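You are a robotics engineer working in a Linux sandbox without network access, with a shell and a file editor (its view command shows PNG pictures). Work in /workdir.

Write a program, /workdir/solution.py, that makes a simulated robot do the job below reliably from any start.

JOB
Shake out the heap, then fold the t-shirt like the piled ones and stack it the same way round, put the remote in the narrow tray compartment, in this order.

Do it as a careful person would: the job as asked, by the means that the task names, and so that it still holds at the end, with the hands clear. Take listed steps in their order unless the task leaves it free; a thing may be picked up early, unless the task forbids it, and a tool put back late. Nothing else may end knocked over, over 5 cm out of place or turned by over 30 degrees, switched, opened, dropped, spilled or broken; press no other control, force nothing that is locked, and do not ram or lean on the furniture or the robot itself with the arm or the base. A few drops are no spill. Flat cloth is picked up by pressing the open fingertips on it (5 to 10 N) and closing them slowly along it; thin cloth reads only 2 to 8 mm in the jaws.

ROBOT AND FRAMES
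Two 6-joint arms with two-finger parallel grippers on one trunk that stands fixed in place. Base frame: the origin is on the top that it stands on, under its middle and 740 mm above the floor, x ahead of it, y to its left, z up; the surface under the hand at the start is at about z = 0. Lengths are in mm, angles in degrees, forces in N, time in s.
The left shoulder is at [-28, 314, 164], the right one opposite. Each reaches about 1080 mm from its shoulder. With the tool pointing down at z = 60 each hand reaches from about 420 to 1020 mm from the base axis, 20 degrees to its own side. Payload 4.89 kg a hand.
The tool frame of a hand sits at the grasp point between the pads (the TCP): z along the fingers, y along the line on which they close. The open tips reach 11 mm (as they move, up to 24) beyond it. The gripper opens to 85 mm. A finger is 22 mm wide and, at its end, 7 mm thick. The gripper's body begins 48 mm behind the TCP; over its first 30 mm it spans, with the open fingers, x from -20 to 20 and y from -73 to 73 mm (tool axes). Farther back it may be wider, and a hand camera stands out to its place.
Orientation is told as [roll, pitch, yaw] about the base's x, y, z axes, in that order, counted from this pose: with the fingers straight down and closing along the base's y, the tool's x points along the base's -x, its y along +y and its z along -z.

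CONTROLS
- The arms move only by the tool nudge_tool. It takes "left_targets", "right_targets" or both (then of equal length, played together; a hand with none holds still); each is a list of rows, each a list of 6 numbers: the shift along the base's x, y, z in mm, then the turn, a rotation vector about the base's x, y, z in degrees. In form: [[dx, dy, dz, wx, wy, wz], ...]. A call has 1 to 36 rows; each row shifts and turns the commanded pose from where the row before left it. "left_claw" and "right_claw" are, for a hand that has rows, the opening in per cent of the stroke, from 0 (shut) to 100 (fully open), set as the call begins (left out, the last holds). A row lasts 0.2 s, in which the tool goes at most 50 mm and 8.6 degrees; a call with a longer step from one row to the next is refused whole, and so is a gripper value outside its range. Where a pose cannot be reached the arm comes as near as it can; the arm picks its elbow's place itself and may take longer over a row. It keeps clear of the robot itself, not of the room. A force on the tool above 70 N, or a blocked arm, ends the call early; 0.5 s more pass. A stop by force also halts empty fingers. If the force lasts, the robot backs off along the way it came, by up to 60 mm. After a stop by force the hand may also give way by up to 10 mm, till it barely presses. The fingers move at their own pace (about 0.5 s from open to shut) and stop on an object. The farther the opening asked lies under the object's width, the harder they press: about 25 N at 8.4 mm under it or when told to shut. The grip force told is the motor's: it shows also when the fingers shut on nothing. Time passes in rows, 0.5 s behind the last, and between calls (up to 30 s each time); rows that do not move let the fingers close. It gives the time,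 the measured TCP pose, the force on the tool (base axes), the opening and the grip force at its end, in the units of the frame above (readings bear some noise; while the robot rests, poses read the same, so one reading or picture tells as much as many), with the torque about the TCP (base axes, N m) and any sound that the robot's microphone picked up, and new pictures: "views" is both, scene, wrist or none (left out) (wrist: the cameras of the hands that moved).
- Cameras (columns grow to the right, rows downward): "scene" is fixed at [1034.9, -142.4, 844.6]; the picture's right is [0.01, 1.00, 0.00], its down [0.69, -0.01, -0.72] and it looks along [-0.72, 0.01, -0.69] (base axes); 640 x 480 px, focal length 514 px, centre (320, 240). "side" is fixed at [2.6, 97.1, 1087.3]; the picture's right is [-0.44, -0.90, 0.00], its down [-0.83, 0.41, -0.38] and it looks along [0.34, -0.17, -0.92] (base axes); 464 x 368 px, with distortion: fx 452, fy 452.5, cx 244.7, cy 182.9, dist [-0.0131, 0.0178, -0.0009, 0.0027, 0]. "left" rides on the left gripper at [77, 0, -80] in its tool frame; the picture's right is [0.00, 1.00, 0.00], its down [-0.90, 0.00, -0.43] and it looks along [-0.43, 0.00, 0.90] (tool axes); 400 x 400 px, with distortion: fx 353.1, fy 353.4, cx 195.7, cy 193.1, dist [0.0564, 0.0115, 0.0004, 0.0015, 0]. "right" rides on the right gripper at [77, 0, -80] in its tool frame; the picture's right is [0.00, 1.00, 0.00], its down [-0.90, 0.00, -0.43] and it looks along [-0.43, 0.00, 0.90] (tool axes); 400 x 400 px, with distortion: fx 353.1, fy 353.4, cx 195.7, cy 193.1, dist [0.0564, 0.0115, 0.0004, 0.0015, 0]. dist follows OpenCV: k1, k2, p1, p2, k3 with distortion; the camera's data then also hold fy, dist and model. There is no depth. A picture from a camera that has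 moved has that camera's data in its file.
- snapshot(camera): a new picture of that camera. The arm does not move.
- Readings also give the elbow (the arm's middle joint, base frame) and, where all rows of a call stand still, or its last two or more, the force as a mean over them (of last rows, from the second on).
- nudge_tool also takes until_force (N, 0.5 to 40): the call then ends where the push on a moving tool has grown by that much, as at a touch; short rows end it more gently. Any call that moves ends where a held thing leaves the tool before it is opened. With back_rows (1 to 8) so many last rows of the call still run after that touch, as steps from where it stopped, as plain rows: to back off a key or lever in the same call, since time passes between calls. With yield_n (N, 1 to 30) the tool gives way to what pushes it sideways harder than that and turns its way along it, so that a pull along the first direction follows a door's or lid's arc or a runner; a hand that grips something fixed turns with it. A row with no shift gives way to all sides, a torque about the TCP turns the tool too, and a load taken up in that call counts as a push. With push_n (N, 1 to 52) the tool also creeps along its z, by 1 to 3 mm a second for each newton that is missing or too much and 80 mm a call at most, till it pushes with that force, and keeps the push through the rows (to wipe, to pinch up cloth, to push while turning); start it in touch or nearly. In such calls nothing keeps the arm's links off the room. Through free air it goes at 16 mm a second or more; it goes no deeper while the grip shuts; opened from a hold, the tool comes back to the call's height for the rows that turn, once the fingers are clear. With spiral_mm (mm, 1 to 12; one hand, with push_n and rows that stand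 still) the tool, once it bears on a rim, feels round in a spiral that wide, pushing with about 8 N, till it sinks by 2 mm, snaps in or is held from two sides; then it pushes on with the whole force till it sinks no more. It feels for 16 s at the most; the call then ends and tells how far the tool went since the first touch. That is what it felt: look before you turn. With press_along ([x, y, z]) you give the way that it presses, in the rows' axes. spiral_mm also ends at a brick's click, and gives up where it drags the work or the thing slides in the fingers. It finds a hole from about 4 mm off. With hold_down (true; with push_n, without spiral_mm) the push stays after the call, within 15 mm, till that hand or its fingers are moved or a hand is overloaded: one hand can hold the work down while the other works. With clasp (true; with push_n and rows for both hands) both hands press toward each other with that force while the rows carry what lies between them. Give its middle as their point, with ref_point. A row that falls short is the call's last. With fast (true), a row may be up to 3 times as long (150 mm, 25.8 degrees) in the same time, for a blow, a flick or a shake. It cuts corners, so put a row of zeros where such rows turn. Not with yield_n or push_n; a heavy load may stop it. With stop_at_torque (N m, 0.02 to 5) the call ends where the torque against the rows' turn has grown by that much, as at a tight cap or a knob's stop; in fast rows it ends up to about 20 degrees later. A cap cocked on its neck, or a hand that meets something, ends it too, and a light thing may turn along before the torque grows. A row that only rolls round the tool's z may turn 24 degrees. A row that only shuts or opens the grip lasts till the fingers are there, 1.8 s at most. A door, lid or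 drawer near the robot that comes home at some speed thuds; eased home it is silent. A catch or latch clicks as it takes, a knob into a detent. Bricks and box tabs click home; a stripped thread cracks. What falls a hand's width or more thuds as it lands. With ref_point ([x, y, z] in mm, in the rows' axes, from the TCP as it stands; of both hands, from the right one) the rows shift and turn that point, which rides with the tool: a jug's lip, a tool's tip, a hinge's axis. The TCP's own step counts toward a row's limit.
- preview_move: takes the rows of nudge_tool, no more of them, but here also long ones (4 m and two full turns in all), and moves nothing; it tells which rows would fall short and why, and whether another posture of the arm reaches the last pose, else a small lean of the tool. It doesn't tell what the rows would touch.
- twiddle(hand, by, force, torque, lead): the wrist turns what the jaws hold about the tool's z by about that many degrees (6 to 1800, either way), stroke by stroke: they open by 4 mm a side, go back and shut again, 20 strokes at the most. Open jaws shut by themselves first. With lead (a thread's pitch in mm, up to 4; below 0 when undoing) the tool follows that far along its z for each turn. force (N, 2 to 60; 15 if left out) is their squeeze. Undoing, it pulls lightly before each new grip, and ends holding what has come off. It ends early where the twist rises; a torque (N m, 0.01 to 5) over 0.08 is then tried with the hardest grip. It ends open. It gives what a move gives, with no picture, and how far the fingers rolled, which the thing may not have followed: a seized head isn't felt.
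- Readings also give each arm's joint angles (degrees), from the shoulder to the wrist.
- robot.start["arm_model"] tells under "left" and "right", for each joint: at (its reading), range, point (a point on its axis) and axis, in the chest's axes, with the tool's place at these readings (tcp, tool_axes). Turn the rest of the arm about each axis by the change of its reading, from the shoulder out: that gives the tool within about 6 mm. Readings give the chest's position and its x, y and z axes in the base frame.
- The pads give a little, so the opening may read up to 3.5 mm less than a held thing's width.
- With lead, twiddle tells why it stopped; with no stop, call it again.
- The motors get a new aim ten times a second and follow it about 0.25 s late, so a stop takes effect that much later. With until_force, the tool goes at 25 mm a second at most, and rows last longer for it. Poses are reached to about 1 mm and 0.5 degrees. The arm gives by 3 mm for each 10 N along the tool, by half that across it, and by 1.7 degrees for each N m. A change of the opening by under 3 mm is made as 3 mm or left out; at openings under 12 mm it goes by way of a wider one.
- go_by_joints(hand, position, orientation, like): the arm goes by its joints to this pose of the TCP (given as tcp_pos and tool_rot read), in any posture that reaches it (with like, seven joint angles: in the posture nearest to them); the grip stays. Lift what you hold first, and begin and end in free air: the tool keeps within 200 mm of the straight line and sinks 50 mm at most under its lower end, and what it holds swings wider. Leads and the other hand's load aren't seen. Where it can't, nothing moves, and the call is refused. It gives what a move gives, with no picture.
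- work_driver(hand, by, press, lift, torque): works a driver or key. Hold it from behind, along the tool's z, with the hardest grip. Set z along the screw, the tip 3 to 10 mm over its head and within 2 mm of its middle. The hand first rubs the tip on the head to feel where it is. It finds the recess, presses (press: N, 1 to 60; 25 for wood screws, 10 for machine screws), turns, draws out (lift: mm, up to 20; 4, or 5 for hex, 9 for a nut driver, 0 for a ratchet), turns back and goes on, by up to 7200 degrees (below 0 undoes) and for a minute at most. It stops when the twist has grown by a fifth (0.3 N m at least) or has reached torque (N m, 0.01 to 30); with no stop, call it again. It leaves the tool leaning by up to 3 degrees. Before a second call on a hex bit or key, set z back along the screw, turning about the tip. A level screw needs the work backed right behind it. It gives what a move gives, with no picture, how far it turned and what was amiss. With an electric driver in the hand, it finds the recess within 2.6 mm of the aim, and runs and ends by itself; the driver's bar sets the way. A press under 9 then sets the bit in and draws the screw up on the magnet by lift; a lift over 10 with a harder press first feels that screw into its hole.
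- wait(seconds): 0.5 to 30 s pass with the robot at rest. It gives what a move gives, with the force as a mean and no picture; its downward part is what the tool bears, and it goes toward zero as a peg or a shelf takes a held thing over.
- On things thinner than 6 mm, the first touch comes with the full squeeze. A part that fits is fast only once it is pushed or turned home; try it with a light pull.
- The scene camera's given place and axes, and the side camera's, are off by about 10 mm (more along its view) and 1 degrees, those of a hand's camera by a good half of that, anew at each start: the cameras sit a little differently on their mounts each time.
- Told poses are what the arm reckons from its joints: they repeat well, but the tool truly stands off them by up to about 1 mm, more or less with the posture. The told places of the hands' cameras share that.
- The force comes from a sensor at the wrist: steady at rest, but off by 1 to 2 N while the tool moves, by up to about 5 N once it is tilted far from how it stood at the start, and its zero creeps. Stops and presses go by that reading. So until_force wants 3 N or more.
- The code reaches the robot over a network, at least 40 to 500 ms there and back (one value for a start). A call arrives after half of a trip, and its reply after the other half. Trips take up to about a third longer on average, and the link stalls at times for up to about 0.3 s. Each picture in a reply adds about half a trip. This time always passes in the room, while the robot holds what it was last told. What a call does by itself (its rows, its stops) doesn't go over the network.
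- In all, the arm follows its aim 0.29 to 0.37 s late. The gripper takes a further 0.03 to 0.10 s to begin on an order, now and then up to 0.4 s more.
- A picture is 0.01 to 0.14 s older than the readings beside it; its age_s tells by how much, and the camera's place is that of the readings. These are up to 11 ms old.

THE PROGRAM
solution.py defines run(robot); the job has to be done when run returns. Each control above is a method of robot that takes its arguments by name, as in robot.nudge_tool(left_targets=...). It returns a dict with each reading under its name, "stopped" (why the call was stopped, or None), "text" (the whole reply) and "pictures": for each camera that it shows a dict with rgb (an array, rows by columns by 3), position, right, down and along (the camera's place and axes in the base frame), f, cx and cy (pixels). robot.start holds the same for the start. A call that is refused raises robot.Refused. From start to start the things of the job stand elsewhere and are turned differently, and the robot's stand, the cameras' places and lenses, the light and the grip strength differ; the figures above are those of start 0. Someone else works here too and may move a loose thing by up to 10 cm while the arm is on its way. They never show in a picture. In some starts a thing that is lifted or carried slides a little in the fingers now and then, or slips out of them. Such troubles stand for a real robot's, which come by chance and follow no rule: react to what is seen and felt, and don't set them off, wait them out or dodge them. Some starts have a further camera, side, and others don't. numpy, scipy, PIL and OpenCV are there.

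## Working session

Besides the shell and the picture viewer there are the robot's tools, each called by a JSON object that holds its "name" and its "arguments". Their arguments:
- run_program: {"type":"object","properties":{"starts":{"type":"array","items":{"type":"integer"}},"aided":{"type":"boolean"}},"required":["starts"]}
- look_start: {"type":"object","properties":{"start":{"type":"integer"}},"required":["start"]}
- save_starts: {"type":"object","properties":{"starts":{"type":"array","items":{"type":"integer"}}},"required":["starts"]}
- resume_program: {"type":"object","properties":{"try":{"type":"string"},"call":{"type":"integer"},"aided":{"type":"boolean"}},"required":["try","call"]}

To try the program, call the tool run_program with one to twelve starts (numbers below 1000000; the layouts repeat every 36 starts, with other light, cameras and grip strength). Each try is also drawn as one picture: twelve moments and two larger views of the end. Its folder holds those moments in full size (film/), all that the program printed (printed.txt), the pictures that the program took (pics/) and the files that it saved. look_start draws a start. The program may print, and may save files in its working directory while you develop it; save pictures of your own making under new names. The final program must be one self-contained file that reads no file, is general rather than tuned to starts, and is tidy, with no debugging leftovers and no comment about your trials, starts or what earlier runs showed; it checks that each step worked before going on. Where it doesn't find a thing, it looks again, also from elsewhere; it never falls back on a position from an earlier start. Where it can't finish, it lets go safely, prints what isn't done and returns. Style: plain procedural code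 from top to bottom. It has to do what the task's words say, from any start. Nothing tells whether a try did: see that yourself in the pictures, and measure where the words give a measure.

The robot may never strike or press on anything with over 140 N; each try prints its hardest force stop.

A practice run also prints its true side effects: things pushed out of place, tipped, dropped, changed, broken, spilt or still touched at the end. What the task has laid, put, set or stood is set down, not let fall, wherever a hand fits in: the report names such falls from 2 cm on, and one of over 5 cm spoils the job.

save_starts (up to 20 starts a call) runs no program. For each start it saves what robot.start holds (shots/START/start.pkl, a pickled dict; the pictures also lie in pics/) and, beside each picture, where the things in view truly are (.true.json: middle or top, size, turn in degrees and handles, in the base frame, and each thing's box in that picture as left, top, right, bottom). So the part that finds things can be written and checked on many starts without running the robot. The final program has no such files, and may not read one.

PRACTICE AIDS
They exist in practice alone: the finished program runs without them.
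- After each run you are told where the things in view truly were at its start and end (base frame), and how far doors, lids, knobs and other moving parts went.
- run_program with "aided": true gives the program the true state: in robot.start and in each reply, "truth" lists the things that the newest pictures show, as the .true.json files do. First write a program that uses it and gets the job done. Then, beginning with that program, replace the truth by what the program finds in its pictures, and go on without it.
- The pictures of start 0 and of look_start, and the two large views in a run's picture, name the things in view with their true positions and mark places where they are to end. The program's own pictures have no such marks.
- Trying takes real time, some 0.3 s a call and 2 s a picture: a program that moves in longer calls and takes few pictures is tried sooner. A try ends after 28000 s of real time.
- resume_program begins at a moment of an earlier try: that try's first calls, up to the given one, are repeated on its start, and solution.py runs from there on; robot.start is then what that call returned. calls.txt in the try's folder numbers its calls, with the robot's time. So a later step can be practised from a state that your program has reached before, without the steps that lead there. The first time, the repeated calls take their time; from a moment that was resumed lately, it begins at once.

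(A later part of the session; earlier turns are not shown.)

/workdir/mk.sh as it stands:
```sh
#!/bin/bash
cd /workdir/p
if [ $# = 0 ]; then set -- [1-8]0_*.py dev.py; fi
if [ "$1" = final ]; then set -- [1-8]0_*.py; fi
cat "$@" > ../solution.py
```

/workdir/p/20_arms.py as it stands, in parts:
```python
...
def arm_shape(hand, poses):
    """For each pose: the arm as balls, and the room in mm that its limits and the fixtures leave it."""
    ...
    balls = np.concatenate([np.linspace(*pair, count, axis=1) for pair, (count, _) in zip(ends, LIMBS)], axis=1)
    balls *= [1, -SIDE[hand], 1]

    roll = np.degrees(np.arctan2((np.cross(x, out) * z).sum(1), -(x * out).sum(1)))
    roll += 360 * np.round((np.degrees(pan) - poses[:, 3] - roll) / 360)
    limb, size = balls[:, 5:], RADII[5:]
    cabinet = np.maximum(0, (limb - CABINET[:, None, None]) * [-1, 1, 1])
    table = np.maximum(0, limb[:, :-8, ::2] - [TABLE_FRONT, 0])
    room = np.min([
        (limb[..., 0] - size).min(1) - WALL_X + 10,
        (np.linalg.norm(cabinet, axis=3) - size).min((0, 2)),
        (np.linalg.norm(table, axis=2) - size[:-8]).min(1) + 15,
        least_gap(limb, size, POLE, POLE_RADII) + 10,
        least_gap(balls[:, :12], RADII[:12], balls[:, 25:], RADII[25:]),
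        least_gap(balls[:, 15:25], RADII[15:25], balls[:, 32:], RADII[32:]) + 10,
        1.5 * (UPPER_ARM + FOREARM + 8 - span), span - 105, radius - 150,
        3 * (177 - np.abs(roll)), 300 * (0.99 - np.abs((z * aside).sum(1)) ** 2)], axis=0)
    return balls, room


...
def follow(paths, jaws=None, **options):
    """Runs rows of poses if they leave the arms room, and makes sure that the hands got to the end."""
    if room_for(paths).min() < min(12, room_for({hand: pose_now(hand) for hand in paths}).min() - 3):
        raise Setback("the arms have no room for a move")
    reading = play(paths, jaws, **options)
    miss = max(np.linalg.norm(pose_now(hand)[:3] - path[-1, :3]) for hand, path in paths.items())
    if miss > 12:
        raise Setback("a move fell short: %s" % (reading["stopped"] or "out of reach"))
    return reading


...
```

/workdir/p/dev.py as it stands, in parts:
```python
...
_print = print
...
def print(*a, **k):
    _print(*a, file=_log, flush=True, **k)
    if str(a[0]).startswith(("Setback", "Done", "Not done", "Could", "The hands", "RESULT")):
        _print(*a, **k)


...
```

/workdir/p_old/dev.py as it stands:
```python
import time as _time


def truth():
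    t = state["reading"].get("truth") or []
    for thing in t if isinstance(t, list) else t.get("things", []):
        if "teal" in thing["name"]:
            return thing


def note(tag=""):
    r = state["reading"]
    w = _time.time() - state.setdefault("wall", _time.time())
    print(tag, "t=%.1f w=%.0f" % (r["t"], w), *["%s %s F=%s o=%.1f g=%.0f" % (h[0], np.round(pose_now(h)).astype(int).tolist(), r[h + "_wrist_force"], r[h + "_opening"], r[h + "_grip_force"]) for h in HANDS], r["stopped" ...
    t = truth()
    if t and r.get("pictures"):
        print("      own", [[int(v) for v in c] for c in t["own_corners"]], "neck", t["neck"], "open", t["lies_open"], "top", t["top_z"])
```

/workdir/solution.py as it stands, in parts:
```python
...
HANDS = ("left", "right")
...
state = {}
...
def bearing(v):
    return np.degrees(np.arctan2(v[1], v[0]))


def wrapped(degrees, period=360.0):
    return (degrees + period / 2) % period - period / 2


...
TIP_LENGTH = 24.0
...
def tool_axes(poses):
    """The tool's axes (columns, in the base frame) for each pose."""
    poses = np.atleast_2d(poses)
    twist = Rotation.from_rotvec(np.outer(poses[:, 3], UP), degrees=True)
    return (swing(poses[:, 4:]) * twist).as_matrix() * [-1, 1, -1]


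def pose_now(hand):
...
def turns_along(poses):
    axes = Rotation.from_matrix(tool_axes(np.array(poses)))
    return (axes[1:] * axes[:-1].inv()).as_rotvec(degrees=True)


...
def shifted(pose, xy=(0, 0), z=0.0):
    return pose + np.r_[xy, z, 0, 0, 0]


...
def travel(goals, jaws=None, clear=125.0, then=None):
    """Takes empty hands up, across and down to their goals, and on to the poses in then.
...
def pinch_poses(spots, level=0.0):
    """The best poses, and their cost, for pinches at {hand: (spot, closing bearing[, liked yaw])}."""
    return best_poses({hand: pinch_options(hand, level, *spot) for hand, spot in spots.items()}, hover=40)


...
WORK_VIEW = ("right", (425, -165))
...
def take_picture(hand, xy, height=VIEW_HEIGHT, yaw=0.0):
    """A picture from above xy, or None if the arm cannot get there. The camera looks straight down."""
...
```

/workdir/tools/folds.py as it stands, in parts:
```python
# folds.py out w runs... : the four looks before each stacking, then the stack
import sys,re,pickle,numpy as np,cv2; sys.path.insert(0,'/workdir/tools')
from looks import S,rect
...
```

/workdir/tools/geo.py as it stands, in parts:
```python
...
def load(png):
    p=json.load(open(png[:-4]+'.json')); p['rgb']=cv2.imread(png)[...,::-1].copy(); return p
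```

```bash
cd /workdir && grep -n -i -E "force|stopp" runs/023_start69/calls.txt | grep -v until_force | head; head -5 runs/023_start69/calls.txt; cut -c1-200 runs/023_start69/log.txt | sed -n 1,200p | grep -vE "area|calib" | head -70
```

```text
1 2.5 s nudge_tool
2 3.5 s nudge_tool
3 7.6 s nudge_tool
4 8.7 s nudge_tool
5 12.8 s nudge_tool
   MOUNT left [ -1.02  -3.13 -13.59   0.29  -0.46  -0.21]
   MOUNT right [ 1.92  2.2  11.03 -0.34 -0.06  0.02]
   REMOTE [ 488.2 -488.6   63.4] []
   TRAY c=34 pile [296. 238.   0.] [224. 184.] tray [328.1 236.   -1. ] comp [463.  233.6  -1. ]
      true [] []
  LOOK 1         c=36 t=76 w=114 | l [450, 470, 280, -20, 0, 0] F=[0, 0, 0] o=85.2 g=0 | r [451, -166, 458, 0, 25, 0] F=[-1, 0, 2] o=85.2 g=0 | 
      hem (array([ 436., -208., -140.]), 0.58) HOLD None
  pinch True     c=39 t=84 w=182 | l [450, 470, 280, -20, 0, 0] F=[0, 0, 0] o=85.2 g=0 | r [444, -259, 9, 61, 0, 0] F=[0, 1, 4] o=3.2 g=30 | 
  release        c=42 t=96 w=403 | l [450, 470, 280, -20, 0, 0] F=[0, 0, 0] o=85.2 g=0 | r [329, 20, 12, 61, 13, 0] F=[-1, -1, 3] o=2.8 g=31 | 
  LOOK 2         c=46 t=104 w=447 | l [450, 470, 280, -20, 0, 0] F=[0, 0, 0] o=85.2 g=0 | r [451, -165, 458, 0, 25, 0] F=[0, 0, 2] o=84.8 g=0 | 
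      hem (array([ 220., -124.,  -24.]), 0.78) HOLD ('ends', [378, 28], [191, -284])
  pinch True     c=50 t=113 w=523 | l [378, 27, 4, -31, 0, 0] F=[-1, -1, 5] o=3.5 g=31 | r [187, -282, 12, -16, 43, -13] F=[-1, 2, 6] o=2.5 g=31 | 
  slack 353      c=51 t=117 w=572 | l [450, 5, 447, 1, 0, 0] F=[0, 0, -1] o=3.5 g=31 | r [450, -348, 448, 16, 13, 0] F=[0, 0, 1] o=2.5 g=31 | 
  taut 419       c=53 t=122 w=619 | l [450, 38, 447, 1, 0, 0] F=[0, -1, 0] o=3.5 g=31 | r [450, -381, 449, 16, 13, 0] F=[0, 1, 1] o=2.5 g=31 | 
  release        c=55 t=130 w=710 | l [224, 37, 8, 1, 0, 0] F=[2, -2, 1] o=3.5 g=31 | r [227, -382, 9, 16, 32, 11] F=[2, 1, 10] o=2.5 g=31 | 
  LOOK 3         c=59 t=139 w=760 | l [449, 469, 280, -20, 0, 0] F=[0, -1, 0] o=30.5 g=0 | r [451, -166, 458, 0, 25, 0] F=[0, 0, 2] o=85.2 g=0 | 
      hem (array([ 204., -112.,    4.]), 0.8) HOLD ('corners', [515, -170], [309, -385])
  pinch True     c=65 t=157 w=921 | l [515, -171, 3, -44, 0, 0] F=[0, 0, 1] o=3.5 g=31 | r [306, -381, 3, -44, 9, -8] F=[0, 1, 5] o=2.8 g=31 | 
  slack 284      c=66 t=161 w=961 | l [450, -30, 450, 1, 0, 0] F=[0, 0, -1] o=3.5 g=31 | r [449, -314, 448, 1, 13, 0] F=[0, 0, 0] o=2.8 g=31 | 
  taut 337       c=68 t=165 w=997 | l [450, -3, 449, 1, 0, 0] F=[0, -2, 0] o=3.5 g=30 | r [449, -341, 448, 1, 13, 0] F=[-1, 1, 1] o=2.8 g=31 | 
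  release        c=70 t=173 w=1078 | l [200, -3, 8, 1, 0, 0] F=[1, -2, 0] o=3.5 g=31 | r [200, -341, 9, 1, 26, 23] F=[1, 0, 5] o=2.8 g=30 | 
  LOOK 4         c=74 t=182 w=1123 | l [450, 470, 280, -20, 0, 0] F=[0, 0, 0] o=30.5 g=0 | r [451, -165, 457, 0, 25, 0] F=[0, 0, 2] o=85.2 g=0 | 
      hem (array([ 308., -368.,   84.]), 0.89) HOLD ('hem', [181, -332], [446, -362])
Setback in folding and stacking the shirt: the arms have no room for a move
  let go         c=74 t=182 w=1123 | l [450, 470, 280, -20, 0, 0] F=[0, 0, 0] o=30.5 g=0 | r [451, -165, 457, 0, 25, 0] F=[0, 0, 2] o=85.2 g=0 | 
      follow < travel < pinch < shake_and_lay < shake_out < do_shirt < run
  LOOK 5         c=78 t=188 w=1131 | l [450, 470, 280, -20, 0, 0] F=[0, -1, 0] o=37.5 g=0 | r [451, -165, 458, 0, 25, 0] F=[0, 0, 2] o=85.2 g=0 | 
      hem (array([ 308., -368.,   84.]), 0.89) HOLD ('hem', [181, -332], [446, -362])
Setback in folding and stacking the shirt: the arms have no room for a move
  let go         c=78 t=188 w=1132 | l [450, 470, 280, -20, 0, 0] F=[0, -1, 0] o=37.5 g=0 | r [451, -165, 458, 0, 25, 0] F=[0, 0, 2] o=85.2 g=0 | 
      follow < travel < pinch < shake_and_lay < shake_out < do_shirt < run
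  LOOK 6         c=82 t=194 w=1140 | l [450, 471, 280, -20, 0, 0] F=[0, 0, 0] o=44.5 g=0 | r [451, -165, 458, 0, 25, 0] F=[0, 0, 2] o=85.2 g=0 | 
      hem (array([ 308., -368.,   84.]), 0.89) HOLD ('sleeve and hem', [181, -2], [181, -332])
  pinch True     c=86 t=204 w=1193 | l [176, -4, 5, 0, 12, 0] F=[0, -2, 6] o=4.0 g=31 | r [175, -332, 11, 0, 45, 0] F=[0, 0, 6] o=3.5 g=31 | 
  slack 317      c=87 t=208 w=1233 | l [449, 7, 448, 0, 0, 0] F=[0, 0, 0] o=4.0 g=31 | r [449, -309, 449, 0, 13, 0] F=[0, 1, 1] o=3.5 g=31 | 
  taut 327       c=89 t=210 w=1258 | l [450, 12, 448, 0, 0, 0] F=[0, -1, 0] o=4.0 g=31 | r [449, -315, 448, 0, 13, 0] F=[0, 1, 1] o=3.5 g=31 | 
  release        c=91 t=219 w=1336 | l [218, 11, 7, 0, 0, 0] F=[1, -1, 1] o=4.0 g=31 | r [218, -316, 7, 1, 20, 12] F=[1, 0, 3] o=3.5 g=31 | 
  LOOK 7         c=95 t=226 w=1368 | l [450, 470, 280, -20, 0, 0] F=[0, -1, 0] o=30.0 g=0 | r [451, -164, 458, 0, 25, 0] F=[0, 0, 2] o=85.2 g=0 | 
      hem (array([ 348., -344.,   82.]), 0.9) HOLD ('hem', [225, -319], [488, -351])
  pinch True     c=100 t=241 w=1418 | l [226, -325, 4, 83, 1, 12] F=[2, 1, 8] o=2.8 g=31 | r [487, -356, 4, 83, 1, 12] F=[-2, 0, 2] o=2.8 g=30 | 
  slack 251      c=101 t=246 w=1470 | l [449, -46, 446, 0, 0, 0] F=[0, -1, -1] o=2.8 g=30 | r [450, -298, 448, 0, 0, 0] F=[1, 0, 0] o=2.8 g=31 | 
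  taut 262       c=103 t=249 w=1498 | l [449, -41, 446, 0, 0, 0] F=[0, -1, 0] o=2.8 g=31 | r [450, -303, 448, 0, 0, 0] F=[0, 1, 0] o=2.8 g=31 | 
  release        c=105 t=257 w=1576 | l [170, -42, 7, 0, 13, 0] F=[0, -1, 1] o=2.8 g=31 | r [171, -302, 10, 0, 26, 23] F=[2, 0, 10] o=2.8 g=31 | 
  LOOK 8         c=109 t=267 w=1622 | l [451, 470, 280, -20, 0, 0] F=[0, 0, 0] o=30.0 g=0 | r [451, -165, 458, 0, 25, 0] F=[-1, 0, 2] o=84.8 g=0 | 
      SEAMS [ 168.6 -154.    -2.1] misfit 15.1 hem [[-3, 123], [10, -145]] sleeves [203, 181] neck []
   FOLD SIDE 1
  pinch True     c=113 t=278 w=1683 | l [171, -33, 2, -182, 0, 0] F=[1, -2, 10] o=2.8 g=31 | r [519, 23, 4, -2, 0, 0] F=[0, -1, 5] o=3.2 g=31 | 
  release        c=114 t=281 w=1720 | l [168, -89, 7, -182, 0, 0] F=[0, 0, 1] o=2.8 g=30 | r [511, -149, 10, -2, 0, 0] F=[0, 0, 2] o=3.2 g=30 | 
  LOOK 9         c=118 t=291 w=1761 | l [451, 470, 279, -20, 0, 0] F=[0, -1, 0] o=21.5 g=0 | r [451, -165, 457, 0, 25, 0] F=[-1, 0, 2] o=85.2 g=0 | 
      CREASES [ 169.3 -127.2   -4.4] [[76, 86]] end -16 neck []
   FOLD SIDE -1
  pinch True     c=125 t=311 w=1914 | l [166, -283, 7, -185, 35, -3] F=[0, 2, 14] o=3.2 g=30 | r [511, -330, 4, -4, 12, -1] F=[1, 1, 6] o=2.8 g=31 | 
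  release        c=126 t=314 w=1946 | l [175, -160, 8, -185, 13, 0] F=[0, -2, 6] o=3.2 g=31 | r [522, -186, 10, -4, -7, 11] F=[0, -2, 1] o=2.8 g=31 | 
  LOOK 10        c=130 t=325 w=1995 | l [450, 471, 279, -20, 0, 0] F=[0, -1, 0] o=22.0 g=0 | r [451, -165, 457, 0, 25, 0] F=[-1, 0, 1] o=85.2 g=0 | 
      CREASES [ 165.4 -151.9   -3.2] [[88, 94], [68, 74]] end -7 neck []
  pinch True     c=137 t=344 w=2144 | l [175, -94, 12, -93, 2, 45] F=[-1, -1, 2] o=3.2 g=31 | r [174, -203, 8, 87, 1, 24] F=[1, -1, 2] o=3.2 g=31 | 
  release        c=140 t=352 w=2239 | l [559, -115, 29, -93, 46, 15] F=[-2, -2, 2] o=22.0 g=0 | r [547, -224, 28, 87, 44, -21] F=[-1, 0, 5] o=22.5 g=0 | 
   TRAY c=144 pile [296. 238.   0.] [224. 184.] tray [328.1 236.   -1. ] comp [463.  233.6  -1. ]
      true [] []
  LOOK 11        c=146 t=364 w=2272 | l [449, 471, 280, -20, 0, 0] F=[0, 0, 0] o=85.2 g=0 | r [450, -165, 458, 0, 25, 0] F=[0, -1, 2] o=85.2 g=0 | 
      BUNDLE [ 161.2 -144.7   -2.5] size [223, 176] [[88, 88], [83, 83]] neck []
  pinch True     c=150 t=374 w=2366 | l [379, -96, 11, -93, 1, 24] F=[1, -1, 5] o=7.5 g=18 | r [377, -210, 9, 87, -1, -12] F=[0, 0, 10] o=7.2 g=24 | 
  release        c=154 t=386 w=2556 | l [422, 298, 70, -92, 52, 10] F=[-2, -2, 2] o=24.5 g=0 | r [422, 179, 70, 88, 52, -25] F=[-1, 0, 5] o=23.5 g=0 | 
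RESULT flaw 0.70 c=158 over [2, -2, 14, 2] print 1440 of 1371 at [11, -12] []
   TRAY c=160 pile [299. 240.   0.] [250. 192.] tray [328. 236.  -1.] comp [463.  233.6  -1. ]
      true [] []
   REMOTE [ 488.2 -488.6   63.4] []
  remote down    c=168 t=419 w=2613 | l [450, 470, 280, -20, 0, 0] F=[0, -1, 0] o=85.2 g=0 | r [465, 234, 46, 89, 0, 0] F=[0, 0, -1] o=40.0 g=31 | 
   TRAY c=173 pile [299. 240.   0.] [250. 192.] tray [329.  236.1  -1. ] comp [464.  233.7  -1. ]
      true [] []
```

```bash
cd /workdir && ls runs/023_start69; cat runs/023_start69/printed.txt; awk '{printf "%s:%s ",$1,$2}' runs/023_start69/calls.txt; echo; grep -v "nudge_tool$" runs/023_start69/calls.txt; tail -4 runs/023_start69/log.txt | cut -c1-200
```

```text
calls.txt
film
film.png
log.txt
look01.pkl
look02.pkl
look03.pkl
look04.pkl
look05.pkl
look06.pkl
look07.pkl
look08.pkl
look09.pkl
look10.pkl
look11.pkl
pics
printed.txt
solution.py
stack01.pkl
tray01.pkl
tray02.pkl
tray03.pkl
tray04.pkl
Setback in folding and stacking the shirt: the arms have no room for a move
Setback in folding and stacking the shirt: the arms have no room for a move
RESULT flaw 0.70 c=158 over [2, -2, 14, 2] print 1440 of 1371 at [11, -12] []
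Done.
1:2.5 2:3.5 3:7.6 4:8.7 5:12.8 6:13.9 7:16.5 8:17.6 9:21.6 10:22.8 11:24.6 12:25.7 13:29.8 14:30.9 15:33.7 16:34.7 17:38.9 18:40.0 19:44.0 20:45.1 21:47.7 22:48.8 23:52.8 24:53.9 25:55.7 26:56.8 27:60.9 28:62.0 29:64.2 30:65.2 31:67.5 32:68.6 33:71.2 34:72.3 35:75.3 36:76.4 37:80.7 38:82.3 39:83.6 40:87.3 41:90.2 42:96.3 43:97.7 44:99.2 45:102.7 46:103.8 47:108.3 48:110.2 49:111.7 50:113.2 51:117.3 52:120.5 53:121.5 54:124.4 55:129.8 56:132.4 57:134.1 58:137.9 59:139.0 60:144.5 61:146.2 62:152.2 63:154.0 64:155.6 65:157.0 66:160.8 67:163.7 68:164.8 69:167.8 70:173.2 71:175.4 72:176.9 73:181.0 74:182.1 75:184.4 76:185.7 77:186.9 78:187.9 79:190.3 80:191.6 81:192.7 82:193.9 83:198.8 84:200.6 85:202.1 86:203.5 87:207.6 88:209.4 89:210.5 90:213.5 91:218.8 92:220.1 93:221.6 94:225.4 95:226.5 96:235.5 97:236.6 98:238.6 99:239.6 100:240.9 101:245.9 102:247.6 103:248.7 104:251.9 105:257.3 106:259.8 107:261.3 108:265.5 109:266.6 110:273.6 111:275.6 112:276.9 113:278.4 114:281.2 115:282.5 116:284.0 117:290.2 118:291.3 119:297.9 120:299.9 121:301.0 122:306.9 123:308.6 124:309.9 125:311.2 126:314.1 127:316.3 128:317.8 129:323.8 130:324.9 131:330.5 132:332.3 133:333.7 134:339.6 135:340.7 136:342.3 137:343.7 138:349.5 139:350.8 140:351.9 141:353.0 142:354.8 143:358.9 144:360.0 145:363.1 146:364.2 147:369.4 148:371.1 149:372.6 150:374.3 151:379.9 152:383.6 153:384.9 154:386.2 155:387.3 156:388.8 157:393.5 158:394.6 159:395.8 160:396.9 161:399.7 162:400.8 163:403.0 164:404.1 165:407.5 166:411.4 167:412.9 168:418.6 169:421.8 170:423.1 171:424.9 172:429.6 173:430.6 174:432.2 175:433.3 176:435.5 177:436.6 178:438.8 
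      true [] []
   REMOTE [467. 234.  90.] []
Done.
  end            c=178 t=439 w=2675 | l [451, 470, 280, -20, 0, 0] F=[0, 0, 0] o=85.2 g=0 | r [450, -480, 300, 40, 0, 0] F=[0, 0, 0] o=47.2 g=0 | 
```

```bash
cd /workdir && cat tools/dry.py tools/reach.py | head -150; ls tools
```

```text
"""Kinematic dry run of solution.py: reports unreachable rows and small gaps."""
import sys,pickle,json,os
G={}; exec(open('/workdir/src/base.py').read()+open('/workdir/src/kin.py').read(),G)
import numpy as np
from scipy.spatial.transform import Rotation
class Robot:
    class Refused(Exception): pass
    def __init__(s,start=0,poses=None,truth=None,lim=15):
        d=pickle.load(open(f'/workdir/shots/{start}/start.pkl','rb')); s.d=d; s.lim=lim
        G['S']['arms']=d['arm_model'];G['S']['chest']=np.array(d['chest position'])
        s.q={h:np.array(d[h+'_joint angles'])[G['JOINTS']] for h in('left','right')}
        s.o={'left':85,'right':85}; s.t=0; s.n=0; s.truth=truth
        for h,(p,r) in (poses or {}).items():
            _,_,p0,r0=G['arm_chain'](h,s.q[h]); w=Rotation.from_matrix(r@r0.T).as_rotvec()
            for i in range(1,11): s.q[h]=G['joints_for'](h,p0+(np.array(p)-p0)*i/10,Rotation.from_rotvec(w*i/10).as_matrix()@r0,s.q[h])
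        s.start=s.reply()
    def reply(s):
        r=dict(s.d); r['t']=s.t
        for h,q in s.q.items():
            _,_,p,R=G['arm_chain'](h,q)
            r[h+'_tcp_pos']=p.round(1).tolist(); r[h+'_tool_rot']=Rotation.from_matrix(R@G['DOWN']).as_euler('xyz',degrees=True).round(1).tolist()
            r[h+'_opening']=max(s.o[h],4.0); r[h+'_joint angles']=list(np.insert(q,2,0)); r[h+'_grip_force']=25.0*(s.o[h]==0)
        if s.truth: r['truth']=s.truth
        return r
    def snapshot(s,camera): return s.reply()
    def wait(s,seconds): s.t+=seconds; return s.reply()
    def nudge_tool(s,**a):
        s.n+=1
        rows={h:a[h+'_targets'] for h in s.q if a.get(h+'_targets')}
        cur={h:G['arm_chain'](h,s.q[h])[2:] for h in rows}; worst={}; stopped=None
        for h in rows:
            if a.get(h+'_claw') is not None: s.o[h]=a[h+'_claw']*0.85
        n=len(list(rows.values())[0]); assert 1<=n<=36; k=3 if a.get('fast') else 1
        for i in range(n):
            for h in rows:
                row=np.array(rows[h][i]); assert np.linalg.norm(row[:3])<=50*k and np.linalg.norm(row[3:])<=8.6*k,(s.n,row)
                cur[h]=(cur[h][0]+row[:3],Rotation.from_rotvec(row[3:],degrees=True).as_matrix()@cur[h][1])
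                q=G['joints_for'](h,*cur[h],s.q[h])
                if q is None: worst.setdefault(h+' unreachable',(-99,cur[h][0].round()))
                else: s.q[h]=q
            b={h:G['arm_balls'](h,s.q[h],s.o[h]) for h in s.q}
            g={h+' '+k2:(v,h) for h in rows for k2,v in G['room_gaps'](b[h]).items()}; g['arms']=(G['gap'](b['left'],b['right']),list(rows)[0])
            for k2,(v,h) in g.items():
                if v<s.lim and v<worst.get(k2,(99,))[0]: worst[k2]=(round(float(v)),cur[h][0].round())
            if a.get('until_force') and i>=1 and min(c[0][2] for c in cur.values())>200: stopped='the force on the tool changed by as much as was asked'; break
        s.t+=0.2*n+0.8
        if worst: print('  !! call',s.n,worst)
        r=s.reply(); r['stopped']=stopped; return r
import sys, pickle, glob, numpy as np
src=''.join(open(f).read() for f in sorted(glob.glob('/workdir/p/[1-8]0_*.py')))
exec(src)
def set_poses(P):
    rd={}
    for h,p in P.items():
        ax=tool_axes(p)[0]; turn=Rotation.from_matrix(ax*[-1,1,-1])
        rd[h+'_tool_rot']=turn.as_euler('xyz',degrees=True); rd[h+'_tcp_pos']=p[:3]-TIP_LENGTH*ax[:,2]; rd[h+'_joint angles']=[0]*6+[SIDE[h]*p[3]]; rd[h+'_opening']=3.
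    state['reading']=rd
set_poses({'left':PARKED['left'],'right':np.array([451,-165,458,0,25,0.])})
if __name__=='__main__':
  A=lambda *a:np.array(a,float)
  def c(l,r):
    ang=90+wrapped(bearing(l-r)-90)
    P,cost=pinch_poses({'left':(l,ang,ang-90),'right':(r,ang,ang-90)})
    return '%5.1f'%cost
  print('hem at -y: left near, right far; rows near x, cols y')
  for x in (175,200,230): print(x,[c(A(x,y),A(x+285,y-40)) for y in (-380,-340,-300,-260)])
  print('hem at +y: left far, right near')
  for x in (175,200,230): print(x,[c(A(x+285,y+40),A(x,y)) for y in (-80,-40,0,40)])
  print('strip end: rows x, cols yc')
  for x in (150,165,180,195):
    print(x,['%5.1f'%pinch_poses({h:(A(x,y+SIDE[h]*62),0,-SIDE[h]*90) for h in HANDS})[1] for y in (-120,-150,-180,-210,-240)],['%5.1f'%pinch_poses({h:(A(x,y+SIDE[h]*62),90,0) for h in HANDS})[1] for y in (-120,-150,-180,-210,-240)])
  print('side folds')
  for x in (150,165,180):
    for side in (1,-1):
      print(x,side,[min(float('%5.1f'%pinch_poses({'left':(sp[k],90),'right':(sp[1-k],90)})[1]) for k in (0,1)) for y in (-150,-170,-190,-210) for sp in [(A(x,y+side*143),A(x+300,y+side*228))]])
  P={'left':A(469,-87,448,2,0,0),'right':A(470,-350,448,1,0,0)}; set_poses(P)
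  for d in ((0,0),(50,50),(-20,-10)): print(d,[arm_shape(h,shifted(P[h],(d[0],0),d[1]))[1] for h in HANDS],room_for({h:shifted(P[h],(d[0],0),d[1])[None] for h in HANDS}))
  for yaw in (67,-113): print(yaw,[np.round(arm_shape('right',pose_at((473,-537),z,yaw,(0,0)))[1]) for z in (10,50,125,200,263)])
collar.py
crease.py
decide.py
dry.py
exp.py
flaw.py
folds.py
geo.py
hist.py
last.sh
looks.py
mock.py
mont.py
ov.py
policy.py
reach.py
sh.py
stackm.py
stacks.py
stk.py
sub.py
tops.py
trays.py
ws.py
ws2.py
zoom.py
```

```bash
cd /workdir && ls runs/023_start68/film; python3 - <<'E'
from PIL import Image
a=Image.open('start0/pics/000_scene.png').resize((1280,960)); a.save('/tmp/a.png')
E
cat src/kin.py | sed -n 1,200p | grep -n -A28 "def room_gaps"
```

```text
00_0s.png
01_41s.png
02_69s.png
03_107s.png
04_157s.png
05_205s.png
06_287s.png
07_359s.png
08_500s.png
09_689s.png
10_765s.png
11_883s.png
61:def room_gaps(b):
62-    m = b[10:]
63-    cabinet = np.linalg.norm(np.maximum(0, np.c_[530 - m[:, 0], m[:, 1] + 590, m[:, 2] - 250]), axis=1) - m[:, 3]
64-    over = np.linalg.norm(np.maximum(0, np.c_[m[:, 0] - 555, m[:, 2]]), axis=1) - m[:, 3]
65-    return {"wall": (m[:, 0] - m[:, 3]).min() + 222, "pole": gap(m, POLE), "cabinet": cabinet.min(),
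66-            "table": over[:-2].min() + 15, "self": gap(b[:19], b[36:])}
```

View /tmp/a.png

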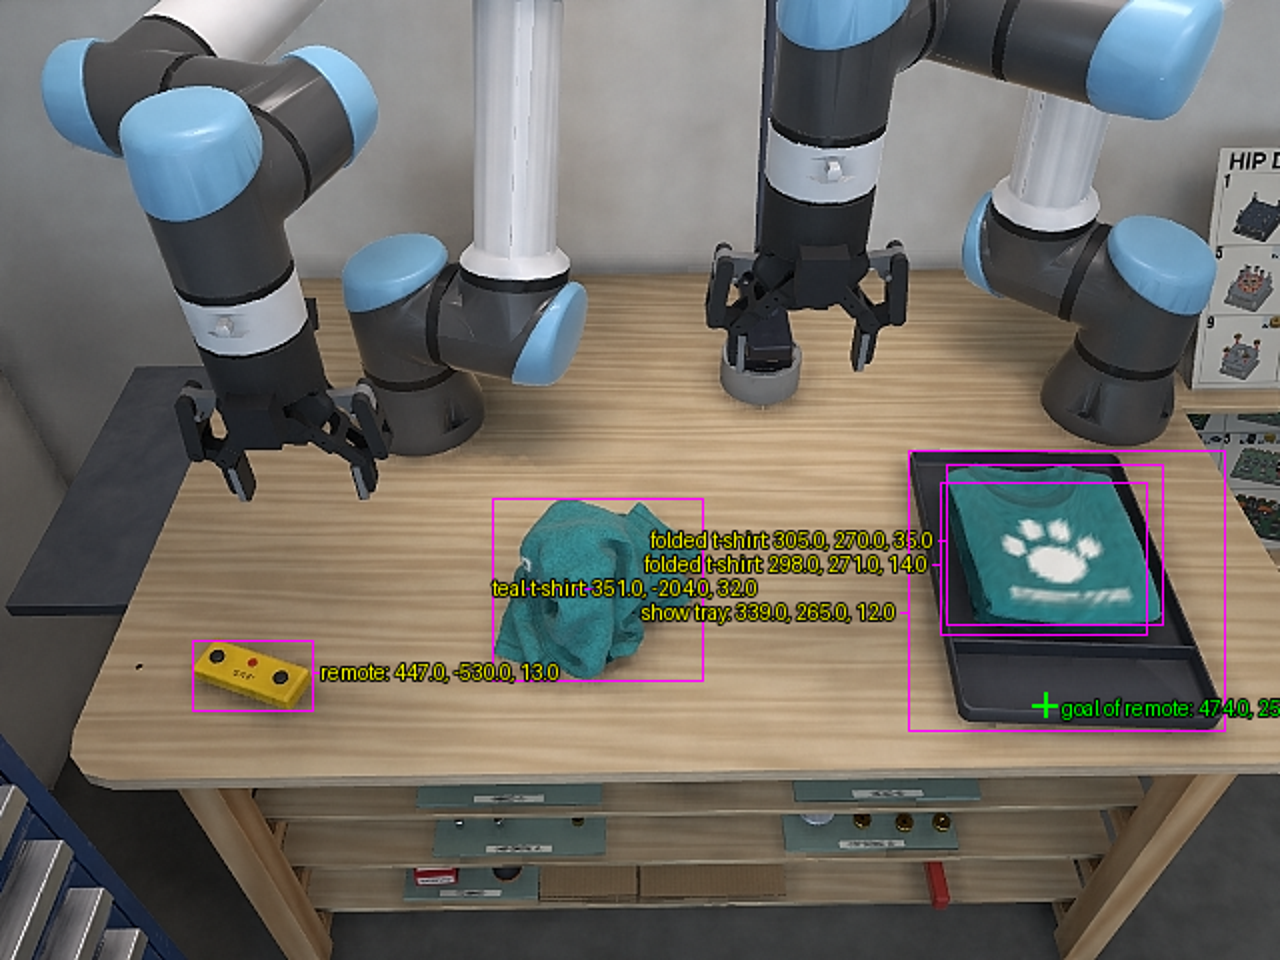

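```bash
cd /workdir && cat > /tmp/r.py <<'E'
import sys,re,glob; sys.path.insert(0,'/workdir/tools')
import numpy as np
src=''.join(open(f).read() for f in sorted(glob.glob('/workdir/p/[1-8]0_*.py')))
src=src.replace("    room = np.min([\n","    room = np.array([\n").replace("** 2)], axis=0)\n    return balls, room","** 2)])\n    return balls, room")
exec(src)
np.set_printoptions(linewidth=200,suppress=True)
print('wall cab table pole base fore spanmax spanmin radius roll sing')
rows=[]
for f in glob.glob('runs/0[12][0-9]_start*/log.txt'):
    t=open(f).read().split('\n')
    for i,l in enumerate(t):
        m=re.match(r'  (.{14}) c=.*\| l (\[.*?\]).*\| r (\[.*?\])',l)
        if not m: continue
        fail=m.group(1).startswith('let go') and 'fell short' in t[i-1]
        for h,g in (('left',2),('right',3)):
            p=np.array(eval(m.group(g)),float); r=arm_shape(h,p)[1][:,0]
            if fail and r.min()<60: print('FAIL',f[5:16],h,p,np.round(r))
            elif r[4:6].min()<42: rows.append((r[4:6].min(),f[5:16],m.group(1),h,p,np.round(r)))
rows.sort(key=lambda x:x[0])
for r in rows[:25]: print(*r[1:])
E
python3 /tmp/r.py
```

```text
wall cab table pole base fore spanmax spanmin radius roll sing
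FAIL 023_start68 right [ 147. -339.   99.  -93.    5.   53.] [ 58. 465. 129. 166.  43.  68. 834. 164. 162.  78. 217.]
FAIL 023_start68 right [ 163. -332.   52.  -88.   -2.   46.] [ 61. 458. 106. 162.  50.  64. 904. 117. 145. 103. 210.]
FAIL 023_start68 right [ 163. -332.   39.  -88.   -1.   45.] [ 71. 454.  94. 166.  50.  65. 917. 109. 143. 108. 214.]
FAIL 023_start49 right [ 366. -367.  140. -160.   26.   11.] [200. 245. 129. 209. 226.  88. 622. 305. 284.  56. 283.]
FAIL 023_start49 right [ 147. -321.   59.  -75.   -9.   46.] [ 51. 486. 111. 120.  46.  63. 900. 120. 144. 114. 209.]
FAIL 023_start49 right [ 146. -320.   58.  -75.   -9.   46.] [ 52. 487. 110. 119.  46.  63. 899. 120. 145. 113. 210.]
FAIL 023_start49 right [ 147. -321.   59.  -75.   -9.   46.] [ 51. 486. 111. 120.  46.  63. 900. 120. 144. 114. 209.]
FAIL 020_start28 right [ 431. -412.   65.   76.   10.   37.] [231. 234. 129. 218. 203.  41. 703. 251. 297. 331. 195.]
FAIL 020_start27 right [ 182. -354.  152. -173.   40.    0.] [ 57. 323. 129. 153.  39.  93. 759. 214. 150.  44. 290.]
FAIL 023_start63 right [ 150. -339.   66.  -91.    2.   48.] [ 54. 458. 117. 166.  40.  67. 887. 129. 145.  94. 217.]
FAIL 023_start63 right [ 157. -326.  142. -156.   45.   11.] [ 90. 344. 129. 192.  37.  92. 760. 213. 166.  48. 290.]
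FAIL 016_start19 right [ 443. -406.  125.   71.    8.   31.] [225. 230. 129. 217. 220.  50. 661. 279. 295. 333. 220.]
FAIL 016_start19 right [ 443. -409.  105.   72.    7.   31.] [236. 225. 129. 218. 210.  51. 685. 263. 289. 328. 219.]
FAIL 016_start19 right [ 443. -406.  122.   72.    7.   32.] [225. 232. 129. 217. 216.  49. 670. 273. 292. 332. 215.]
023_start37 pinch True     right [ 142. -299.   11.   10.   44.    7.] [195. 326.  67. 207.  25.  79. 893. 125. 156. 516. 296.]
023_start46 pinch True     right [ 141. -307.   10.   17.   43.   13.] [193. 332.  65. 208.  29.  79. 888. 128. 160. 510. 293.]
023_start68 pinch True     right [ 159. -326.   10.    9.   45.    7.] [217. 307.  64. 215.  31.  79. 885. 130. 162. 507. 291.]
023_start69 pinch True     right [ 187. -282.   12.  -16.   43.  -13.] [218. 288.  67. 224.  33.  79. 874. 137. 168. 518. 295.]
020_start30 pinch True     right [ 148. -299.   10.   11.   44.    8.] [203. 322.  66. 210.  33.  79. 883. 131. 163. 516. 295.]
023_start69 pinch True     right [ 175. -332.   11.    0.   45.    0.] [218. 292.  66. 224.  35.  79. 879. 134. 166. 512. 293.]
023_start46 pinch True     right [ 221. -371.   11.  -17.   33.  -10.] [172. 243.  80. 211.  35.  79. 897. 122. 155. 511. 295.]
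016_start15 pinch True     right [ 237. -404.   10.  -51.   28.  -35.] [227. 165.  65. 289.  37.  78. 870. 140. 172. 526. 297.]
023_start61 pinch True     right [ 146. -303.   10.   20.   42.   15.] [194. 333.  66. 209.  37.  79. 877. 135. 168. 508. 292.]
016_start23 pinch True     right [ 172. -346.   10.   16.   43.   12.] [220. 304.  66. 217.  39.  76. 880. 134. 167. 492. 284.]
020_start27 pinch True     right [ 260. -414.    4.  -31.   20.  -12.] [156. 217.  84. 205.  40.  79. 922. 105. 144. 516. 297.]
023_start67 release        right [ 199. -414.    8.    0.   39.    0.] [193. 243.  71. 229.  40.  71. 902. 119. 156. 472. 276.]
020_start28 pinch True     right [ 220. -412.    8.  -15.   34.   -9.] [187. 213.  76. 233.  40.  79. 894. 124. 160. 490. 289.]
020_start31 release        right [ 200. -411.    9.    0.   39.    0.] [192. 245.  72. 228.  40.  72. 899. 121. 158. 473. 277.]
020_start33 pinch True     right [ 227. -329.    8.  -17.   33.  -10.] [185. 273.  77. 212.  41.  78. 885. 130. 165. 530. 297.]
023_start60 release        right [ 200. -414.    9.    0.   39.    0.] [193. 243.  72. 229.  41.  71. 899. 120. 157. 472. 276.]
020_start32 release        right [ 201. -411.   11.    0.   39.    0.] [191. 244.  74. 226.  41.  72. 896. 123. 159. 474. 277.]
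022_start24 drawn          right [ 137. -279.   18.   -3.   43.   14.] [184. 341.  73. 208.  41.  80. 860. 147. 175. 477. 296.]
016_start18 pinch True     right [ 250. -339.    6.  -14.   23.   -6.] [145. 291.  86. 185.  41.  78. 914. 111. 149. 525. 297.]
016_start12 pinch True     right [ 228. -332.    8.  -17.   33.  -10.] [186. 270.  77. 213.  41.  78. 884. 131. 165. 531. 297.]
020_start27 pinch True     right [ 183. -343.    8.    1.   45.    1.] [229. 284.  63. 224.  41.  79. 873. 138. 171. 508. 291.]
016_start20 pinch True     right [ 249. -366.    7.  -13.   23.   -5.] [140. 273.  87. 182.  41.  79. 919. 107. 144. 509. 296.]
023_start60 release        right [ 170. -309.    9.   -1.   26.   23.] [132. 372.  78. 214.  41.  81. 900. 120. 158. 464. 281.]
023_start60 pinch True     right [ 142. -280.   12.   14.   43.   12.] [193. 336.  68. 209.  42.  78. 865. 143. 174. 527. 296.]
023_start46 release        right [ 172. -310.   11.    0.   26.   23.] [131. 370.  80. 214.  42.  81. 897. 122. 158. 467. 281.]
```

```bash
cd /workdir && python3 - <<'E'
import pickle
d=pickle.load(open('shots/0/start.pkl','rb'))
for h in ('left','right'):
    m=d['arm_model'][h]
    print(h, m if not isinstance(m,dict) else {k:(v if k!='joints' else [(j['at'],j['range']) for j in v]) for k,v in m.items()})
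E
grep -rl preview_move runs/*/solution.py | head; grep -rh -i "fall short\|would fall\|falls short" runs/00*/printed.txt | head
```

```text
left {'at': [39.86, 6.26, 0.0, 84.47, 90.67, 90.07, 39.92], 'range': [[-170.0, 170.0], [-95.0, 112.0], [0.0, 0.0], [2.0, 164.0], [-66.0, 273.0], [-170.0, 170.0], [-175.0, 175.0]], 'point': [[60.0, 420.0, 0.0], [-28.4, 314.1, 0.0], [-28.4, 314.1, 0.0], [91.1, 384.9, 422.5], [392.0, 133.7, 417.6], [310.6, 36.2, 417.6], [387.3, -27.7, 317.5]], 'axis': [[0.0, 0.0, -1.0], [0.6409, 0.7676, 0.0], [0.0, 0.0, 0.0], [0.6409, 0.7676, 0.0], [-0.6409, -0.7676, 0.0], [0.7676, -0.6409, -0.001], [0.0, -0.0016, 1.0]], 'slides': [False, False, False, False, False, False, False], 'tcp': [387.3, -27.5, 175.4], 'tool_axes': [[-1.0, -0.001, 0.0], [-0.001, 1.0, 0.0016], [0.0, 0.0016, -1.0]]}
right {'at': [-18.68, -15.46, 0.0, 113.55, 98.07, 89.97, -18.66], 'range': [[-170.0, 170.0], [-95.0, 112.0], [0.0, 0.0], [2.0, 164.0], [-66.0, 273.0], [-170.0, 170.0], [-175.0, 175.0]], 'point': [[60.0, -420.0, 0.0], [104.2, -289.3, 0.0], [104.2, -289.3, 0.0], [-45.1, -377.1, 409.7], [322.6, -501.4, 354.5], [363.2, -381.1, 354.5], [458.0, -413.1, 254.4]], 'axis': [[0.0, 0.0, 1.0], [0.3203, 0.9473, 0.0], [0.0, 0.0, 0.0], [0.3203, 0.9473, 0.0], [-0.3203, -0.9473, 0.0], [-0.9473, 0.3203, 0.0003], [-0.0002, 0.0006, -1.0]], 'slides': [False, False, False, False, False, False, False], 'tcp': [457.9, -413.0, 112.4], 'tool_axes': [[-1.0, 0.0005, 0.0002], [0.0005, 1.0, 0.0006], [-0.0002, 0.0006, -1.0]]}
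```

```bash
cd /workdir && cat p/e15.py | head -20; cat > p/e16.py <<'E'


def run(robot):
    state.update({"robot": robot, "reading": robot.start, "shut": dict.fromkeys(HANDS, False), "mount": {hand: np.zeros(6) for hand in HANDS}})
    A = lambda *a: np.array(a, float)
    def hold(l, r):
        angle = 90 + wrapped(bearing(l - r) - 90)
        return {"left": (l, angle, angle - 90), "right": (r, angle, angle - 90)}
    def fold(a, b):
        return min([{"left": (p, 87), "right": (q, 87)} for p, q in ((a, b), (b, a))], key=lambda e: pinch_poses(e)[1])
    cases = [lambda: hold(A(500, -109), A(145, -315)), lambda: hold(A(453, -315), A(162, -326)), lambda: hold(A(148, -34), A(151, -333)),
             lambda: hold(A(181, -344), A(432, -406)), lambda: fold(A(145, -300), A(400, -375))]
    inner = play
    def spy(paths, jaws=None, **o):
        n = len(next(iter(paths.values())))
        if n > 3 and spy.on:
            idx = np.unique(np.linspace(0, n - 1, min(n, 36)).round().astype(int))
            call = {}
            for hand, path in paths.items():
                poses = np.vstack([pose_now(hand), path[idx]])
                tcp = poses[:, :3] - TIP_LENGTH * tool_axes(poses)[:, :, 2]
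                call[hand + "_targets"] = np.c_[np.diff(tcp, axis=0), turns_along(poses)].tolist()
                _print(hand, "path", np.round(path[idx][::3]).astype(int).tolist(), np.round(path[-1]))
            r = robot.preview_move(**call)
            _print("PREVIEW", [k for k in r], r["text"][:900])
        r = inner(paths, jaws, **o)
        if n > 3 and spy.on:
            _print("MOVE", r["stopped"], r["text"][:500], r["left_joint angles"], r["right_joint angles"], np.round(pose_now("left")), np.round(pose_now("right")))
        return r
    globals()["play"] = spy
    for case in cases:
        spy.on = False
        take_picture(*WORK_VIEW)
        spy.on = True
        goals, cost = pinch_poses(case())
        _print("=== case", cost, {h: np.round(g) for h, g in goals.items()})
        try:
            travel({hand: shifted(goal, z=40) for hand, goal in goals.items()}, dict.fromkeys(goals, 36), 125, {hand: shifted(goal, z=25) for hand, goal in goals.items()})
        except Setback as s:
            _print("SETBACK", s)
E
./mk.sh [1-8]0_*.py dev.py e16.py 2>&1; cd p; cat [1-8]0_*.py dev.py e16.py > ../solution.py; wc -l ../solution.py
```

```text
def uncurl(shirt, frame, stations, aside=112):
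    u, v = local(shirt["outline"], frame).T
    ways = {}
    for hand in HANDS:
        edge = np.min(u, where=np.abs(v - SIDE[hand] * aside) < 12, initial=100)
        lean = placed((30, 0), frame) - frame[:2] if hand == "left" else placed((42, 16), frame) - frame[:2]
        ways[hand] = [pose_at(placed((edge + du, SIDE[hand] * aside), frame), z + 11 * np.sin(np.radians(np.linalg.norm(lean))), frame[2], lean) for du, z in stations]
    travel({hand: shifted(ways[hand][0], z=40) for hand in HANDS}, dict.fromkeys(HANDS, 10.0))
    move({hand: ways[hand][:1] for hand in HANDS}, step=20)
    _note("down")
    move({hand: ways[hand][1:] for hand in HANDS}, step=15)
    _note("drawn")
    move({hand: [shifted(pose_now(hand), (10, 0), 60)] for hand in HANDS})


def run(robot):
    _restore(robot)
    shirt = look_at_shirt()
    frame, _ = find_hem(shirt)
cat: '[1-8]0_*.py': No such file or directory
1411 ../solution.py
```

{"name": "resume_program", "arguments": {"try": "023_start52", "call": 1}}

```text
start 52: the program ran to its end; ended at 70 s after 20 calls; force stops 0; side effects: none; picture: runs/024_start52/film.png
truly, at the start (base frame, mm): teal t-shirt middle [351.0, -204.0, 32.0], its own corners (two of the hem, then the upper outer ends) [[436.0, -189.0, 2.0], [359.0, -209.0, 1.0], [303.0, -106.0, 1.0], [408.0, -278.0, 1.0]], the middle of its top edge [261.0, -177.0, 2.0], 20% lying open; remote middle [449.0, -501.0, 13.0], turned 95.0 degrees; narrow tray compartment top [469.0, 220.0, 4.0], turned 79.0 degrees; folded t-shirt middle [304.0, 255.0, 35.0], turned 80.0 degrees; show tray middle [337.0, 245.0, 12.0], turned 79.0 degrees; folded t-shirt middle [296.0, 260.0, 14.0], turned 78.0 degrees
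truly, at the end (base frame, mm): teal t-shirt middle [351.0, -204.0, 32.0], its own corners (two of the hem, then the upper outer ends) [[436.0, -189.0, 2.0], [359.0, -209.0, 1.0], [303.0, -106.0, 1.0], [408.0, -278.0, 1.0]], the middle of its top edge [261.0, -177.0, 2.0], 20% lying open; remote middle [449.0, -501.0, 13.0], turned 95.0 degrees; narrow tray compartment top [469.0, 220.0, 4.0], turned 79.0 degrees; computer module middle [314.0, -390.0, -373.0], turned 90.0 degrees; eye camera middle [326.0, -310.0, -374.0], turned 90.0 degrees; eye camera middle [322.0, -244.0, -374.0], turned 180.0 degrees
 another posture of the arm reaches the last pose)
right hand would fall short: row 23 (row 23: the arm would meet the other arm; short by 18.0 mm and 3.0 degrees; another posture of the arm reaches the last pose)
MOVE None t: 54.6
left_tcp_pos: [183.9, -337.1, 92.5]
left_tool_rot: [4.4, 36.0, 77.6]
left_wrist_force: [1.8, -2.9, -1.3]
left_torque: [0.22, 0.23, -0.18]
left_opening: 36.4
left_grip_force: 0.1
left_joint angles: [62.5, 36.3, 0.0, 95.8, 158.5, 64.2, 144.8]
left_elbow: [169.8, 193.0, 506.0]
left hand out of reach, approached as far as the arm can: row 23 (row 23: the arm would meet the other arm; short by 27.0 mm and 4.0 degrees)
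right_tcp_pos: [434.1, -396.7, 82.9]
right_tool_rot: [0.2, 37.9, 76.4]
righ [62.5, 36.3, 0.0, 95.8, 158.5, 64.2, 144.8] [4.6, 7.9, 0.0, 129.2, 123.1, 125.6, -67.1] [ 179. -350.   73.   76.   12.   34.] [ 431. -411.   64.   76.    9.   37.]
SETBACK a move fell short: out of reach
=== case 29.13979927572737 {'left': array([ 394., -376.,    3.,   12.,   23.,    5.]), 'right': array([ 139., -301.,    7.,   12.,   44.,    9.])}
left path [[446, 427, 273, -18, 0, 0], [438, 301, 249, -14, 0, 0], [430, 174, 226, -9, 0, 0], [422, 47, 203, -4, 0, 0], [414, -66, 182, 0, 0, 0], [408, -165, 164, 4, 0, 0], [403, -241, 150, 7, 5, 0], [400, -292, 141, 9, 13, 0], [394, -376, 125, 12, 20, 11], [394, -376, 64, 12, 22, 7]] [ 394. -376.   28.   12.   23.    5.]
right path [[435, -172, 441, 0, 19, 0], [389, -193, 391, 2, 13, 0], [342, -213, 341, 4, 3, 17], [295, -233, 291, 6, -6, 34], [253, -251, 247, 8, -20, 49], [217, -267, 208, 9, -26, 56], [189, -280, 178, 10, -6, 52], [170, -288, 158, 11, 13, 45], [139, -301, 125, 12, 32, 34], [139, -301, 66, 12, 41, 15]] [ 139. -301.   32.   12.   44.    9.]
PREVIEW ['stopped', 'text', 'every row is in reach', 'pictures'] every row is in reach
MOVE None t: 70.3
left_tcp_pos: [404.1, -373.9, 49.9]
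left_tool_rot: [0.1, 24.1, 11.9]
left_wrist_force: [0.9, -2.0, -0.8]
left_torque: [0.27, 0.14, -0.07]
left_opening: 36.4
left_grip_force: 0.0
left_joint angles: [51.7, 67.4, 0.0, 28.1, 84.1, 68.6, 61.4]
left_elbow: [298.0, 108.0, 327.9]
right_tcp_pos: [155.5, -297.2, 49.1]
right_tool_rot: [0.0, 45.2, 11.9]
right_wrist_force: [0.8, 1.0, 0.3]
right_torque: [-0.12, 0.04, 0.06]
right_opening: 36.1
right_grip_force: 0.1
right_joint angles: [5.2, -7.0, 0.0,  [51.7, 67.4, 0.0, 28.1, 84.1, 68.6, 61.4] [5.2, -7.0, 0.0, 145.9, 93.9, 94.8, -4.7] [ 395. -376.   28.   12.   24.    5.] [ 139. -301.   32.   12.   44.    9.]
```

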